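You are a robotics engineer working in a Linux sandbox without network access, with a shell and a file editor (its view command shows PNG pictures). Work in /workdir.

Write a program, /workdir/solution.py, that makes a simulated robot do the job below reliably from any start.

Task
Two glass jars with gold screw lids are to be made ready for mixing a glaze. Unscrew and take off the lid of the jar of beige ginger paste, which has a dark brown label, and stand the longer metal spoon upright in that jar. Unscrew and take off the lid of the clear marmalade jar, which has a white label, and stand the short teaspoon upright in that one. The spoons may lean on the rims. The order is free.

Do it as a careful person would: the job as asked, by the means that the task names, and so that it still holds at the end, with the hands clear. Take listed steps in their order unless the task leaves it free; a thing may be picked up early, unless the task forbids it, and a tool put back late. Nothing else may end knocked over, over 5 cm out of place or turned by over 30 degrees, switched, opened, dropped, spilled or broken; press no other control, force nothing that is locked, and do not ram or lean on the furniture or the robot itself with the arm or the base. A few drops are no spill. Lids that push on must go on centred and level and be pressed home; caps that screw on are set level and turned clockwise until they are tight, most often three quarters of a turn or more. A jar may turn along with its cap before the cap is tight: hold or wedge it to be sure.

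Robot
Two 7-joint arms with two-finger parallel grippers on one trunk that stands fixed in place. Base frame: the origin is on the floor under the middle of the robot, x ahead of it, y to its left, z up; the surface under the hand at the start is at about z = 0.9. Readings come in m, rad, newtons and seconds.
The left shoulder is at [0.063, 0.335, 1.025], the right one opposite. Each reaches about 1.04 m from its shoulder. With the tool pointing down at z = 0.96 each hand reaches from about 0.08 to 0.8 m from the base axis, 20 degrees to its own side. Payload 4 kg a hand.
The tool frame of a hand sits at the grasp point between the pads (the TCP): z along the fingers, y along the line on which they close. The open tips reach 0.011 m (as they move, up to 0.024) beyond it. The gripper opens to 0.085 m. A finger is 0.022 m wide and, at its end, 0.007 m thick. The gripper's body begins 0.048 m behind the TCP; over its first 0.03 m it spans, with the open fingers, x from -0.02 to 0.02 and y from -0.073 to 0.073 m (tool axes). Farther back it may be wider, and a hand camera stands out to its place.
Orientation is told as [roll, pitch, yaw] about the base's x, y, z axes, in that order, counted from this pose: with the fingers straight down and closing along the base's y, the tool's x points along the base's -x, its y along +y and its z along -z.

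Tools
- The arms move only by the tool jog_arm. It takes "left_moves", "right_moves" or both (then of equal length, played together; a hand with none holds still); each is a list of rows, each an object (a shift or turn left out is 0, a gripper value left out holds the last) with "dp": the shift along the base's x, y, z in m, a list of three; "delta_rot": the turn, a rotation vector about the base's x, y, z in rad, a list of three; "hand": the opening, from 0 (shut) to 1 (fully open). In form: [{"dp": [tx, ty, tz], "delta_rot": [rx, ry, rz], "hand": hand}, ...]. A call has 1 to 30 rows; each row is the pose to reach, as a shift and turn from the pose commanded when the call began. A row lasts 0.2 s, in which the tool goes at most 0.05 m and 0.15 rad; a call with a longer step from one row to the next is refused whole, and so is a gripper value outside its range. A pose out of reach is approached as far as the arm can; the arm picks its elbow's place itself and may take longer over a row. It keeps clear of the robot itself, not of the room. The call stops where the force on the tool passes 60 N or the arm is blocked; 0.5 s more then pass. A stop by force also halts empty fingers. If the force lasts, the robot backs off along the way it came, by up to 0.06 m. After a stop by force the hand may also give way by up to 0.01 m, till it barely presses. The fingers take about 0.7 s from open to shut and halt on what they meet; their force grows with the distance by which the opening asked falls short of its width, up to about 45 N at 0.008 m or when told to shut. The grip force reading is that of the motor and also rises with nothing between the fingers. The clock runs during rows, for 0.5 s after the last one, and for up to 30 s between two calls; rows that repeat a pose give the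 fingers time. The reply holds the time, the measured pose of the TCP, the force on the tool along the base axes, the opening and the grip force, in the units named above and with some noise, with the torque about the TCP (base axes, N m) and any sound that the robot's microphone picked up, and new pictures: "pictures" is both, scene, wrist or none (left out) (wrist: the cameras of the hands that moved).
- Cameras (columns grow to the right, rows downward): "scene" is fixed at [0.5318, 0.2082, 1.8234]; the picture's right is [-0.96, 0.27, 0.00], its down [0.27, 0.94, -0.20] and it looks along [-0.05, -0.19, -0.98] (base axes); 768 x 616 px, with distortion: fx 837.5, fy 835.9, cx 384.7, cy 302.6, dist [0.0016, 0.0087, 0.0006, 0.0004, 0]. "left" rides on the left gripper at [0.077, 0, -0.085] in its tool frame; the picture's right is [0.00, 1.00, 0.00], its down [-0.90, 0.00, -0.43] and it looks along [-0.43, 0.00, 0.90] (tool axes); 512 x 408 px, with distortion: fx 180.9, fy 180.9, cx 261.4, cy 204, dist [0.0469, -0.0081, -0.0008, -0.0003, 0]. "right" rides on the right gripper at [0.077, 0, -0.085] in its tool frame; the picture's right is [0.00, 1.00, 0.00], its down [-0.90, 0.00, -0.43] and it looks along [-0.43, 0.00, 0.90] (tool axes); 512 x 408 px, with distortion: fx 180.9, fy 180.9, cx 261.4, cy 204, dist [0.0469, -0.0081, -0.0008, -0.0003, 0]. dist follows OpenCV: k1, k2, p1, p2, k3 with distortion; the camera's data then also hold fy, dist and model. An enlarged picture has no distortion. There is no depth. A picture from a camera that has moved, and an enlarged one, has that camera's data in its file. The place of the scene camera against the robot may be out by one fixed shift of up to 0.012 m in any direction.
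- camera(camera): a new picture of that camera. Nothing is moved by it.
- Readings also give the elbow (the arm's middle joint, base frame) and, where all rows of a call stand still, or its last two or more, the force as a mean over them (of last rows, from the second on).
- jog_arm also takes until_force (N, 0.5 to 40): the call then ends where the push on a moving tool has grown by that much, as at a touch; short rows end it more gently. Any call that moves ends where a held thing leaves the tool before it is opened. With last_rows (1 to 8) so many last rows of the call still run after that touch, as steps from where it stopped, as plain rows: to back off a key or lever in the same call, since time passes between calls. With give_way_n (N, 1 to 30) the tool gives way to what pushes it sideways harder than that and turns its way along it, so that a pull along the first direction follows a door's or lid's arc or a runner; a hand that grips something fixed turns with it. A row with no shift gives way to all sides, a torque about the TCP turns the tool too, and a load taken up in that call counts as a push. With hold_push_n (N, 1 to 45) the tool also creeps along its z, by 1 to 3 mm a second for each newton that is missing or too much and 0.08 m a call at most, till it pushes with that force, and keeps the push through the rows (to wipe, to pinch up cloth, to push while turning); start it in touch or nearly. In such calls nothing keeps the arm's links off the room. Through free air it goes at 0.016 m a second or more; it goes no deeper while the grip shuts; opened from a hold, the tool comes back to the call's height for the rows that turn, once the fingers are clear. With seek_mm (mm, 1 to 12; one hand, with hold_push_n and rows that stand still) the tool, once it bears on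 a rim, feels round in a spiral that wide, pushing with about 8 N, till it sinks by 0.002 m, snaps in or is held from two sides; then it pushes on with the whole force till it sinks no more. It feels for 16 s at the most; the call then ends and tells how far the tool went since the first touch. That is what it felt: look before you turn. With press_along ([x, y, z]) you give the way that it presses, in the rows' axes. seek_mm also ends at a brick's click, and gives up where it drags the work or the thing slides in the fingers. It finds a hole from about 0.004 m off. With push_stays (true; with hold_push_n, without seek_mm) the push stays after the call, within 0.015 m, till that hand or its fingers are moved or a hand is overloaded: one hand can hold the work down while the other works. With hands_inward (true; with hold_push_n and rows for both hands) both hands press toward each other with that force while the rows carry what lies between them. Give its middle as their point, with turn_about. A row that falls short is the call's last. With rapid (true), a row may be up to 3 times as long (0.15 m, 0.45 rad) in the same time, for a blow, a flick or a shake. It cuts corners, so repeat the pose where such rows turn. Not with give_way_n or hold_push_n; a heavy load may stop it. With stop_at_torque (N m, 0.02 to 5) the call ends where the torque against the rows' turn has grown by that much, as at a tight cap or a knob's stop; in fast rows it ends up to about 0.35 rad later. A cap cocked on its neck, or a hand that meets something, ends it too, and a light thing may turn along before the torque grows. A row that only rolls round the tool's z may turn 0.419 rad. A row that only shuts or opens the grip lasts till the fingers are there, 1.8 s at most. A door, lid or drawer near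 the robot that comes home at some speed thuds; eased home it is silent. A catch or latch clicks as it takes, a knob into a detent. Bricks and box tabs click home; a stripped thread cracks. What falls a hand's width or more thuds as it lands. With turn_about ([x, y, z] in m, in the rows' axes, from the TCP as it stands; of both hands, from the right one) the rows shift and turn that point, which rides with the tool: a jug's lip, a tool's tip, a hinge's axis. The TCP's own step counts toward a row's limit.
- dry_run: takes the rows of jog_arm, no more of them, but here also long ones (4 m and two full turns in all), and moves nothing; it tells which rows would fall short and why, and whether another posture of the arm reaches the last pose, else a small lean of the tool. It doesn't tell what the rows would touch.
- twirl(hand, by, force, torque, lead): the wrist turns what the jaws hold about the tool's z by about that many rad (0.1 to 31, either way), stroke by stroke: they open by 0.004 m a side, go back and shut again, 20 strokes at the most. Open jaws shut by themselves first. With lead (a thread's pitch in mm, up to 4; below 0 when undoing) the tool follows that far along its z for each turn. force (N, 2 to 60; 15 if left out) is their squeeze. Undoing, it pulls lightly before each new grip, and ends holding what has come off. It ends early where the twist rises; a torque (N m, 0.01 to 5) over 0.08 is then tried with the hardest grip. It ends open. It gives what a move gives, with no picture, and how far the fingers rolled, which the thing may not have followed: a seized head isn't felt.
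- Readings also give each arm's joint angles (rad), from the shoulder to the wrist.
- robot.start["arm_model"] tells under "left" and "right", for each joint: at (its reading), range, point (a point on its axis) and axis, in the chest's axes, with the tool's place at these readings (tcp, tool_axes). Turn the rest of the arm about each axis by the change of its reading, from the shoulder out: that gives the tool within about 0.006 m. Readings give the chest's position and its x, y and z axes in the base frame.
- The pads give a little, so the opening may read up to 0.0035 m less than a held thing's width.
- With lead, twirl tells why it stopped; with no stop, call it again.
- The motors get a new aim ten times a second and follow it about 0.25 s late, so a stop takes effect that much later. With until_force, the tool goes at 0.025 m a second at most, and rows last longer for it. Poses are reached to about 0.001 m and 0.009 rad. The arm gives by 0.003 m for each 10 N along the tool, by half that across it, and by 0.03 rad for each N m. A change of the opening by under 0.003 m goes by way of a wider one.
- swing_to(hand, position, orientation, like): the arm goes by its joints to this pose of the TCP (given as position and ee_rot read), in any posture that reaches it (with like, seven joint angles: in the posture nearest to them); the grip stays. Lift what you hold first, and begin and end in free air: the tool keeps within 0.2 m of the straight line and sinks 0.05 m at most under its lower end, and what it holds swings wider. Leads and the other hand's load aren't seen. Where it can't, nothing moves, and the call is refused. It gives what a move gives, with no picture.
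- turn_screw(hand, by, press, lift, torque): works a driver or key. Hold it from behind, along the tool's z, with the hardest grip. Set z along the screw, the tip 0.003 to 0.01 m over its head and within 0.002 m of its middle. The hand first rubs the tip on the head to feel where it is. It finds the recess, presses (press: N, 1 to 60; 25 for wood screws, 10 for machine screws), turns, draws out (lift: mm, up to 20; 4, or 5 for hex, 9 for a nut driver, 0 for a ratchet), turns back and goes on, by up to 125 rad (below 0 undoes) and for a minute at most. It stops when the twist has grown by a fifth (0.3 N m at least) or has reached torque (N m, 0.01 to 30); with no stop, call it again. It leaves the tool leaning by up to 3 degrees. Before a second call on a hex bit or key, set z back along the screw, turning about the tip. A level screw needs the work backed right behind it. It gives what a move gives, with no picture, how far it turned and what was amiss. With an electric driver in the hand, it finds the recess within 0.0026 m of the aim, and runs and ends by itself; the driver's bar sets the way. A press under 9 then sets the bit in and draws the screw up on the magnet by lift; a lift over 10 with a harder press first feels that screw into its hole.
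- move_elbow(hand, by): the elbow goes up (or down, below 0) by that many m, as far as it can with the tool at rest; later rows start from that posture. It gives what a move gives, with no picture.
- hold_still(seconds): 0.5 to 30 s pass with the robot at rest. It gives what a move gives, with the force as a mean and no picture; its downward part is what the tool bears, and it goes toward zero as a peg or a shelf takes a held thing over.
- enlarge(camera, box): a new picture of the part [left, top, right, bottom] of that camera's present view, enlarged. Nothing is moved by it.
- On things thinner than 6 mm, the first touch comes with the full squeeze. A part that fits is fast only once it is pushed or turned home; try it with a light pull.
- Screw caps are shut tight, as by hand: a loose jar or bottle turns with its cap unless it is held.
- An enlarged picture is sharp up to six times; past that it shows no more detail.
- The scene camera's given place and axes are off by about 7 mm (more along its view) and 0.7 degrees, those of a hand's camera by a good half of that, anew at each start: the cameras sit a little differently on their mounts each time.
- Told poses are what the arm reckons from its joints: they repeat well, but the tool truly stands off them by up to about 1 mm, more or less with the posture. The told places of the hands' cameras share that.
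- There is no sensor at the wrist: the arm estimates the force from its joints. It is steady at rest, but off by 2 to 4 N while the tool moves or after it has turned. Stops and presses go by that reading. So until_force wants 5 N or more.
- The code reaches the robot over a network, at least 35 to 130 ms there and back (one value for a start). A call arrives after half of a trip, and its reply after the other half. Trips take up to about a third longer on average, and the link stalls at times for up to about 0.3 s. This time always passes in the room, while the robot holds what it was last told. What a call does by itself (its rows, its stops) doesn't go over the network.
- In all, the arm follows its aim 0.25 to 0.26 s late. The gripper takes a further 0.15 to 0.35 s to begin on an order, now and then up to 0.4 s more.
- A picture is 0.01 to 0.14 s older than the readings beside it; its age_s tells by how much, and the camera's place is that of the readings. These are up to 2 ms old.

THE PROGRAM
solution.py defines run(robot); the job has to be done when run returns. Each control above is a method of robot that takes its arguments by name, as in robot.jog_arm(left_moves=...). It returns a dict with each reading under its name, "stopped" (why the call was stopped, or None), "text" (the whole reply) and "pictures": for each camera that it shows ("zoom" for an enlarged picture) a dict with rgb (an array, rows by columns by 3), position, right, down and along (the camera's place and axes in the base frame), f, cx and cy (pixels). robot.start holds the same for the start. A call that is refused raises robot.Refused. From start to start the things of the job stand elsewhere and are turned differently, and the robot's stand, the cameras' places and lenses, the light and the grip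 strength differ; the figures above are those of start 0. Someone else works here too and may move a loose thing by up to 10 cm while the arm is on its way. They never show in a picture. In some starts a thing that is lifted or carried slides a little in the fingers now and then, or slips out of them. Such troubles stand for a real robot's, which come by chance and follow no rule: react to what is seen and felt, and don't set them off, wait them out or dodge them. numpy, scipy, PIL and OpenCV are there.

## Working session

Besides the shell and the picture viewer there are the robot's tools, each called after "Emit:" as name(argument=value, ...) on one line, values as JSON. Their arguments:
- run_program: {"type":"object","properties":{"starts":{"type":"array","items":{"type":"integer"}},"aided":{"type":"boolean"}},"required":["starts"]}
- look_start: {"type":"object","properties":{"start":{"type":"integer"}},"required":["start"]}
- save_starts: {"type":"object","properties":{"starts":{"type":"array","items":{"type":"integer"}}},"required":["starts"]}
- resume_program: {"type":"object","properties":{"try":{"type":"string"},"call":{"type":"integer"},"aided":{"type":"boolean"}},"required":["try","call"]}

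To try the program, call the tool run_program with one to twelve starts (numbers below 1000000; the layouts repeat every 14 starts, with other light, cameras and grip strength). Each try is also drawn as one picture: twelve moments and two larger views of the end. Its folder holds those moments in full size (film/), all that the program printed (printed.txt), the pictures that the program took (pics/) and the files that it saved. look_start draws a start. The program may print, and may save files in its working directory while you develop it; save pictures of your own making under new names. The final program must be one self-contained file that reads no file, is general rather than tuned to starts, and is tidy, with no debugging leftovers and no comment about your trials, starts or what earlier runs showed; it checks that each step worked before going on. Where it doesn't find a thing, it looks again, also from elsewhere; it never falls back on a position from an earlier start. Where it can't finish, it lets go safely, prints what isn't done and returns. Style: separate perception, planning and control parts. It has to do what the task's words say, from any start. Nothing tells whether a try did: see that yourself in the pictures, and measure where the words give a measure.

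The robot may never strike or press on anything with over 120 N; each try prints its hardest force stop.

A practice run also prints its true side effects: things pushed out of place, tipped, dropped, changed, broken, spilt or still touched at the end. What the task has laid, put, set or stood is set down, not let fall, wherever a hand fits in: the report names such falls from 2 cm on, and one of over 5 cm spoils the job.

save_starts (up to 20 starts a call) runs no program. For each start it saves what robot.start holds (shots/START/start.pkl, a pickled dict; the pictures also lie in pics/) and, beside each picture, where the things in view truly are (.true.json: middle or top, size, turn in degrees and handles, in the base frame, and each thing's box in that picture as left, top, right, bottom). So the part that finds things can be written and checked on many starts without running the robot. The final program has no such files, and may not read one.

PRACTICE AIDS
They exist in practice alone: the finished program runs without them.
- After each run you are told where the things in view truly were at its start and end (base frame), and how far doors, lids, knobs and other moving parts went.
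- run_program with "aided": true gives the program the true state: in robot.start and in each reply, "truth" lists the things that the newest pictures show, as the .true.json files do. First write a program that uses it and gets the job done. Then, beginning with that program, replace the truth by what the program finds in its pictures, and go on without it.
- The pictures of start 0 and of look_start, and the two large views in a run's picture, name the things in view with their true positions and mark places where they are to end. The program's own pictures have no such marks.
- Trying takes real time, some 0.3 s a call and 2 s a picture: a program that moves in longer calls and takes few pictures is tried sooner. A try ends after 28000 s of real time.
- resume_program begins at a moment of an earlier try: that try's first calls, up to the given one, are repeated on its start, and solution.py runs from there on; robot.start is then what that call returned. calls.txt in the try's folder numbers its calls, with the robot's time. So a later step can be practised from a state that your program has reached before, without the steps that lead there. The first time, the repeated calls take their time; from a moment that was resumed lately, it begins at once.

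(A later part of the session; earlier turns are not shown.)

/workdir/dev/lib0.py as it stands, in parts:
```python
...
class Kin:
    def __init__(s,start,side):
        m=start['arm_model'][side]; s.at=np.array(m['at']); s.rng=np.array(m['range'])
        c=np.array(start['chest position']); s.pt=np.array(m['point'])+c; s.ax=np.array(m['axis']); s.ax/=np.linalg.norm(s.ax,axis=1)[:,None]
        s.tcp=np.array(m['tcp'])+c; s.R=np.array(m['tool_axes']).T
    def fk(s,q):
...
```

View /workdir/dev/v.png

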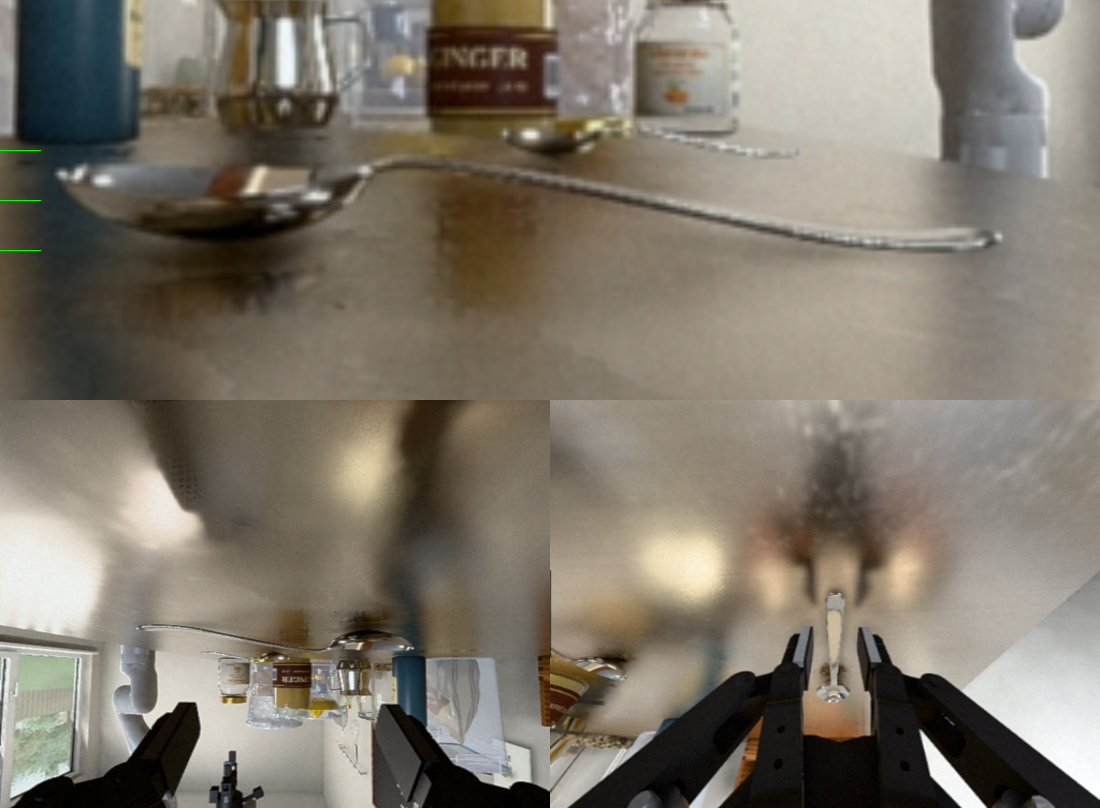

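```bash
cd /workdir
mkdir -p dev/src dev/exp; cat > dev/build.sh <<'E'
#!/bin/bash
# build.sh            -> final program;   build.sh exp/foo.py -> library parts + experiment
cd /workdir/dev
if [ -z "$1" ]; then cat src/*.py > ../solution.py; else cat src/*.py "$1" > ../solution.py; fi
cat src/*.py > sol.py
python3 -m py_compile ../solution.py && wc -l ../solution.py
E
chmod +x dev/build.sh
cat > dev/src/00_head.py <<'E'
"""Unscrew the lids of two jars and stand a spoon in each.

Parts: facts and geometry, perception, planning, control, and the job itself.
Lengths are in metres, angles in radians, poses are 4 x 4 matrices in the base frame.
"""
import itertools
from dataclasses import dataclass

import cv2
import numpy as np
from scipy import ndimage, optimize
from scipy.spatial import ConvexHull, cKDTree
from scipy.spatial.transform import Rotation

# ======================================================================================
# Facts and geometry
# ======================================================================================

COUNTER = 0.9                       # height of the work surface
UP = np.array([0.0, 0.0, 1.0])
TOOL_DOWN = np.diag([-1.0, 1.0, -1.0])   # tool axes at roll = pitch = yaw = 0
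WIDE = 0.085                        # full opening of a gripper
PAD_HALF_WIDTH = 0.011
SIDES = ("left", "right")


class Setback(Exception):
    """A step did not work out; it may be tried again after a new look."""


def heading(angle):
    """Level unit vector at this angle from the base's x."""
    return np.array([np.cos(angle), np.sin(angle), 0.0])


def at_height(place, z):
    return np.array([place[0], place[1], z])


def make_pose(position, fingers, camera_side):
    """Tool pose whose z is along `fingers` and whose x leans to `camera_side`."""
    z = fingers / np.linalg.norm(fingers)
    x = camera_side - z * (camera_side @ z)
    x = x / np.linalg.norm(x)
    pose = np.eye(4)
    pose[:3] = np.column_stack([x, np.cross(z, x), z, position])
    return pose


def leaning_pose(position, toward, tilt, camera_above=True):
    """Tool pose with the wrist leaning by `tilt` from the vertical to the heading `toward`."""
    out = heading(toward)
    upper_side = UP * np.sin(tilt) - out * np.cos(tilt)
    return make_pose(position, -UP * np.cos(tilt) - out * np.sin(tilt),
                     upper_side if camera_above else -upper_side)


def shifted(pose, shift):
    moved = pose.copy()
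    moved[:3, 3] += shift
    return moved


def backed(pose, distance):
    """The pose drawn back along its own fingers."""
    return shifted(pose, -distance * pose[:3, 2])


def turned(pose, rotation_vector, centre):
    turn = np.eye(4)
    turn[:3, :3] = Rotation.from_rotvec(rotation_vector).as_matrix()
    turn[:3, 3] = centre - turn[:3, :3] @ centre
    return turn @ pose


def transform(pose, points):
    """Points (n, 3) of a frame, in the base frame, for one pose or a stack of them."""
    return points @ np.swapaxes(pose[..., :3, :3], -1, -2) + pose[..., None, :3, 3]


def tip_reach(opening):
    """How far the fingertips stand out beyond the TCP; the fingers swing on links."""
    return np.sqrt(0.0572 ** 2 - (opening / 2 - 0.0052) ** 2) - 0.033


def finger_balls(opening):
    """Balls (x, y, z, radius; tool frame) that cover the fingers and the palm."""
    tip, pad = tip_reach(opening), opening / 2
    one = [(pad + 0.004, tip - 0.009, 0.011), (pad + 0.006, tip - 0.027, 0.012),
           (pad + 0.014, tip - 0.052, 0.017), (0.6 * pad + 0.004, -0.052, 0.017),
           (0.5 * pad + 0.036, -0.062, 0.017), (0.2 * pad + 0.046, -0.085, 0.017),
           (0.017, -0.076, 0.027)]
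    return np.array([(0.0, sign * y, z, r) for y, z, r in one for sign in (-1, 1)])


WRIST_BALLS = np.array(
    [(0, 0, z, 0.041) for z in (-0.125, -0.155, -0.185, -0.215)] + [(0, 0, -0.25, 0.048)]
    + [(-0.037, y, z, 0.018) for y in (-0.009, 0.009) for z in (-0.096, -0.113)]    # cable box
    + [(0.081, 0, -0.1, 0.021), (0.055, 0, -0.116, 0.012)]                          # camera
    + [(x, y, -0.151, 0.019) for x in (0.04, 0.06) for y in (-0.032, 0, 0.032)])    # sensor bar


def hand_balls(opening):
    return np.vstack([finger_balls(opening), WRIST_BALLS])


E
cat > dev/src/20_arm.py <<'E'
# ======================================================================================
# Planning
# ======================================================================================

class Arm:
    """Kinematics of one arm, for many postures at once."""

    ELBOW_UP = np.array([0.0, 0.5, 0.0, 1.5, 0.0, 1.1, 0.0])
    LIMIT_MARGIN = 0.12

    def __init__(self, start, side):
        model = start["arm_model"][side]
        chest = np.eye(4)
        chest[:3] = np.column_stack([*start["chest axes"], start["chest position"]])
        self.zero = np.array(model["at"])
        self.low, self.high = np.array(model["range"]).T
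        self.points = transform(chest, np.array(model["point"]))
        self.axes = np.array(model["axis"]) @ chest[:3, :3].T
        self.axes /= np.linalg.norm(self.axes, axis=1, keepdims=True)
        x, _, z = np.array(model["tool_axes"])
        self.tool = chest @ make_pose(model["tcp"], z, x)
        self.shoulder = self.points[1]

    def forward(self, joints):
        """Tool poses, and a point on and the direction of each joint's axis."""
        frame = np.tile(np.eye(4), (len(joints), 1, 1))
        points, axes = [], []
        for point, axis, angle in zip(self.points, self.axes, (joints - self.zero).T):
            points.append(frame[:, :3, :3] @ point + frame[:, :3, 3])
            axes.append(frame[:, :3, :3] @ axis)
            skew = np.cross(np.eye(3), axis)
            step = np.tile(np.eye(4), (len(joints), 1, 1))
            step[:, :3, :3] += (np.sin(angle)[:, None, None] * skew
                                + (1 - np.cos(angle))[:, None, None] * (skew @ skew))
            step[:, :3, 3] = point - step[:, :3, :3] @ point
            frame = frame @ step
        return frame @ self.tool, np.stack(points, 1), np.stack(axes, 1)

    def _converge(self, poses, joints, rounds, elbow_pull):
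        for done in range(rounds):
            tool, points, axes = self.forward(joints)
            turn = Rotation.from_matrix(poses[:, :3, :3] @ np.swapaxes(tool[:, :3, :3], 1, 2))
            error = np.hstack([poses[:, :3, 3] - tool[:, :3, 3], 0.3 * turn.as_rotvec()])
            jacobian = np.concatenate([np.cross(axes, tool[:, None, :3, 3] - points), 0.3 * axes], 2)
            inverse = jacobian @ np.linalg.inv(np.swapaxes(jacobian, 1, 2) @ jacobian + 4e-4 * np.eye(6))
            pull = np.zeros_like(joints)
            pull[:, 2] = -elbow_pull * joints[:, 2] * (done < rounds - 6)
            miss = error - np.einsum("nji,nj->ni", jacobian, pull)
            step = pull + np.einsum("nji,ni->nj", inverse, miss)
            joints = joints + step / np.maximum(1, np.abs(step).max(1, keepdims=True) / 0.35)
            joints[:, :6] = np.clip(joints[:, :6], self.low[:6], self.high[:6])
        return joints, np.linalg.norm(error, axis=1) < 0.002

    def solve(self, paths, seed=None):
        """Postures (n, k, 7) that follow n paths of k poses, and which paths can be followed.

        Without a seed posture, each path is begun with the elbow up."""
        joints = np.tile(self.ELBOW_UP if seed is None else seed, (len(paths), 1))
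        joints, able = self._converge(paths[:, 0], joints, 30, 0.3 if seed is None else 0.0)
        if seed is None:
            joints[:, 6] = (joints[:, 6] + np.pi) % (2 * np.pi) - np.pi
        postures = [joints]
        for index in range(1, paths.shape[1]):
            joints, reached = self._converge(paths[:, index], joints, 10, 0.0)
            able &= reached
            postures.append(joints)
        postures = np.stack(postures, 1)
        return postures, able & (self.slack(postures) > self.LIMIT_MARGIN)

    def slack(self, postures):
        """Least distance from a joint limit or a stretched elbow along each path."""
        room = np.minimum(postures - self.low, self.high - postures)
        room[..., 3] = np.minimum(room[..., 3], postures[..., 3] - 0.25)
        return room.min((-1, -2))

    def balls(self, joints, tool_balls):
        """Centres (n, m, 3) and radii (m) of balls that cover the arm and what is on its tool."""
        tool, points, axes = self.forward(joints)
        shoulder, elbow, wrist = points[:, 1], points[:, 3], points[:, 5]
        links = [shoulder + (elbow - shoulder) * share for share in (0.4, 0.6, 0.8)]
        links += [elbow + (wrist - elbow) * share for share in (0.0, 0.2, 0.4, 0.6, 0.8)]
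        links += [wrist + axes[:, 5] * side for side in (-0.03, 0.03)]
        radii = [0.06] * 3 + [0.08, 0.065, 0.055, 0.055, 0.06] + [0.05] * 2
        return (np.concatenate([transform(tool, tool_balls[:, :3]), np.stack(links, 1)], 1),
                np.concatenate([tool_balls[:, 3], radii]))


E
cat > dev/src/30_hand.py <<'E'
# ======================================================================================
# Control
# ======================================================================================

class Hand:
    """One arm with its gripper and camera."""

    def __init__(self, robot, side, readings):
        self.robot, self.side, self.readings = robot, side, readings
        self.arm = Arm(robot.start, side)
        self.aim = self.pose                # the commanded pose, from which rows are counted
        self.mount_error = np.zeros(3)      # true less told place of the camera, tool frame

    @property
    def pose(self):
        pose = np.eye(4)
        pose[:3, :3] = Rotation.from_euler("xyz", self._read("ee_rot")).as_matrix() @ TOOL_DOWN
        pose[:3, 3] = self._read("position")
        return pose

    @property
    def joints(self):
        return self._read("joint angles")

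    @property
    def gap(self):
        return float(self._read("finger_gap"))

    @property
    def force(self):
        return self._read("ft_force")

    def _read(self, name):
        return np.array(self.readings[f"{self.side}_{name}"])

    def _call(self, control, **arguments):
        try:
            reply = getattr(self.robot, control)(**arguments)
        except self.robot.Refused as refusal:
            raise Setback(f"{control} was refused: {refusal}") from None
        self.readings.update(reply)
        return reply

    def _arrived(self, goal, reply):
        """Note the new commanded pose; tell whether the call ran to its goal."""
        miss = np.linalg.inv(goal) @ self.pose
        arrived = (not reply["stopped"] and np.linalg.norm(miss[:3, 3]) < 0.012
                   and Rotation.from_matrix(miss[:3, :3]).magnitude() < 0.08)
        self.aim = goal if arrived else self.pose
        return arrived

    def move(self, goal, speed=0.15, until_force=None):
        """Go straight to a pose; tell whether the tool got there."""
        shift = goal[:3, 3] - self.aim[:3, 3]
        turn = Rotation.from_matrix(goal[:3, :3] @ self.aim[:3, :3].T).as_rotvec()
        count = int(np.ceil(max(np.linalg.norm(shift) / (0.2 * speed), np.linalg.norm(turn) / 0.12, 1)))
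        if count > 30:
            halfway = shifted(turned(self.aim, turn / 2, self.aim[:3, 3]), shift / 2)
            return self.move(halfway, speed, until_force) and self.move(goal, speed, until_force)
        rows = [{"dp": list(shift * share), "delta_rot": list(turn * share)}
                for share in np.arange(1, count + 1) / count]
        guard = {} if until_force is None else {"until_force": until_force}
        return self._arrived(goal, self._call("jog_arm", **{f"{self.side}_moves": rows}, **guard))

    def swing(self, joints):
        """Go by the joints to a posture, in legs short enough to keep to the straight way."""
        start = self.joints
        legs = int(np.ceil(max(np.abs(joints - start)[:6].max() / 0.8, 1)))
        for posture in np.linspace(start, joints, legs + 1)[1:]:
            goal = self.arm.forward(posture[None])[0][0]
            angles = Rotation.from_matrix(goal[:3, :3] @ TOOL_DOWN).as_euler("xyz", suppress_warnings=True)
            reply = self._call("swing_to", hand=self.side, position=list(goal[:3, 3]),
                               orientation=list(angles), like=list(posture))
            if not self._arrived(goal, reply):
                return False
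        return True

    def grip(self, opening):
        """Set the fingers; give the gap at which they end."""
        self._call("jog_arm", **{f"{self.side}_moves": [{"hand": opening / WIDE}]})
        return self.gap

    def picture(self, box=None):
        if box is None:
            return self._call("camera", camera=self.side)["pictures"][self.side]
        return self._call("enlarge", camera=self.side, box=box)["pictures"]["zoom"]


E
python3 - <<'E'
from scipy.spatial.transform import Rotation
import inspect; print(Rotation.as_euler.__doc__[:200])
E
sed -i 's/as_euler("xyz", suppress_warnings=True)/as_euler("xyz")/' dev/src/30_hand.py
cat > dev/exp/slip.py <<'E'
import pickle
def T(h,name):
    for t in h.readings.get('truth',[]):
        if t['name']==name: return t
def go(h,pose):
    q,ok=h.arm.solve(pose[None,None])
    return ok[0] and h.swing(q[0,0]) and h.move(pose)
def rel(h,name,tag):
    t=T(h,name); c=np.array(t['centre']); P=h.pose
    print(' ',tag,round(h.readings['time']),'rel',(P[:3,:3].T@(c-P[:3,3])*1000).round(0),'yaw',t['yaw'],'tilt',t['tilt'],'z',c[2],'gap',h.gap,(h.readings['stopped'] or '')[:60],[l for l in h.readings['text'].split('\n') if 'sound' in l or 'mic' in l])
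def run(robot):
    rd=dict(robot.start); L,R=Hand(robot,'left',rd),Hand(robot,'right',rd)
    T0={t['name']:t for t in rd['truth']}
    R.move(shifted(R.aim,UP*(1.24-R.aim[2,3]))); go(R,leaning_pose(np.array([.38,-.35,1.24]),np.pi,0.3))
    L.move(shifted(L.aim,UP*(1.24-L.aim[2,3]))); go(L,leaning_pose(np.array([.38,.2,1.2]),np.pi,0.3)); L.picture()
    for name,length,s_grip in(('teaspoon',0.14,0.11),('spoon',0.189,0.139)):
        t=T0[name]
        for tries in range(2):
            c=np.array(t['centre']); s=heading(np.radians(t['yaw']))
            g=c+s*(length/2-s_grip); g[2]=COUNTER+tip_reach(0.008)+0.0005
            for side in(-s,s):
                P=make_pose(g,-UP,side); q,ok=L.arm.solve(np.array([[backed(P,0.1),P]]))
                if ok[0]: break
            if not ok[0]: print(name,'unreachable'); break
            L.swing(q[0,0]); L.move(backed(P,0.1)); L.grip(0.03); L.picture()
            t2=T(L,name) or t
            if np.linalg.norm(np.array(t2['centre'])-c)>0.005: print(name,'MOVED at hover',c,t2['centre'],t['yaw'],t2['yaw']); t=t2; continue
            L.move(backed(P,0.01)); 
            t2=T(L,name) or t
            if np.linalg.norm(np.array(t2['centre'])-c)>0.005: print(name,'MOVED at descent',c,t2['centre'],t['yaw'],t2['yaw']); t=t2; L.move(backed(P,0.1)); continue
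            L.move(P,speed=0.02); L.grip(0); print(name,'z',L.pose[2,3],L.force); rel(L,name,'grip')
            ok=L.move(shifted(P,UP*0.03),speed=0.05); rel(L,name,'lift')
            H=shifted(P,UP*0.2)
            for tag,G in(('up',H),('side',shifted(H,[-0.05,0.1,0])),('roll',turned(shifted(H,[-0.05,0.1,0]),np.cross(UP,s)*0.5,H[:3,3])),('back',H),('down',shifted(P,UP*0.003))):
                if not ok: break
                ok=L.move(G); rel(L,name,tag)
            L.grip(0.03); L.move(backed(P,0.25)); L.picture(); print('  end',T(L,name)); break
    go(L,leaning_pose(np.array([.38,.35,1.24]),np.pi,0.3))
    name='orange marmalade jar'; c=np.array(T0[name]['centre']); P=leaning_pose(at_height(c,1.01),np.pi,0.0)
    go(R,backed(P,0.15)); R.picture(); t2=T(R,name); 
    if np.linalg.norm(np.array(t2['centre'])-c)>0.005: print(name,'MOVED',c,t2['centre']); c=np.array(t2['centre']); P=leaning_pose(at_height(c,1.01),np.pi,0.0); R.move(backed(P,0.15))
    R.move(P); R.grip(0); rel(R,name,'grip')
    for tag,G in(('lift',shifted(P,UP*0.008)),('side',shifted(P,[0,0.04,0.008])),('back',shifted(P,UP*0.008)),('up',shifted(P,UP*0.03)),('down',P)):
        ok=R.move(G,speed=0.05); rel(R,name,tag)
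        if not ok: break
    R.grip(WIDE); R.move(backed(P,0.15))
E
dev/build.sh exp/slip.py
```

```text
Rotation.as_euler(self, seq, degrees=False)

Represent as Euler angles.

Any orientation can be expressed as a composition of 3 elementary
rotations. Once the axis sequence has been chosen, Euler angl
327 ../solution.py
```

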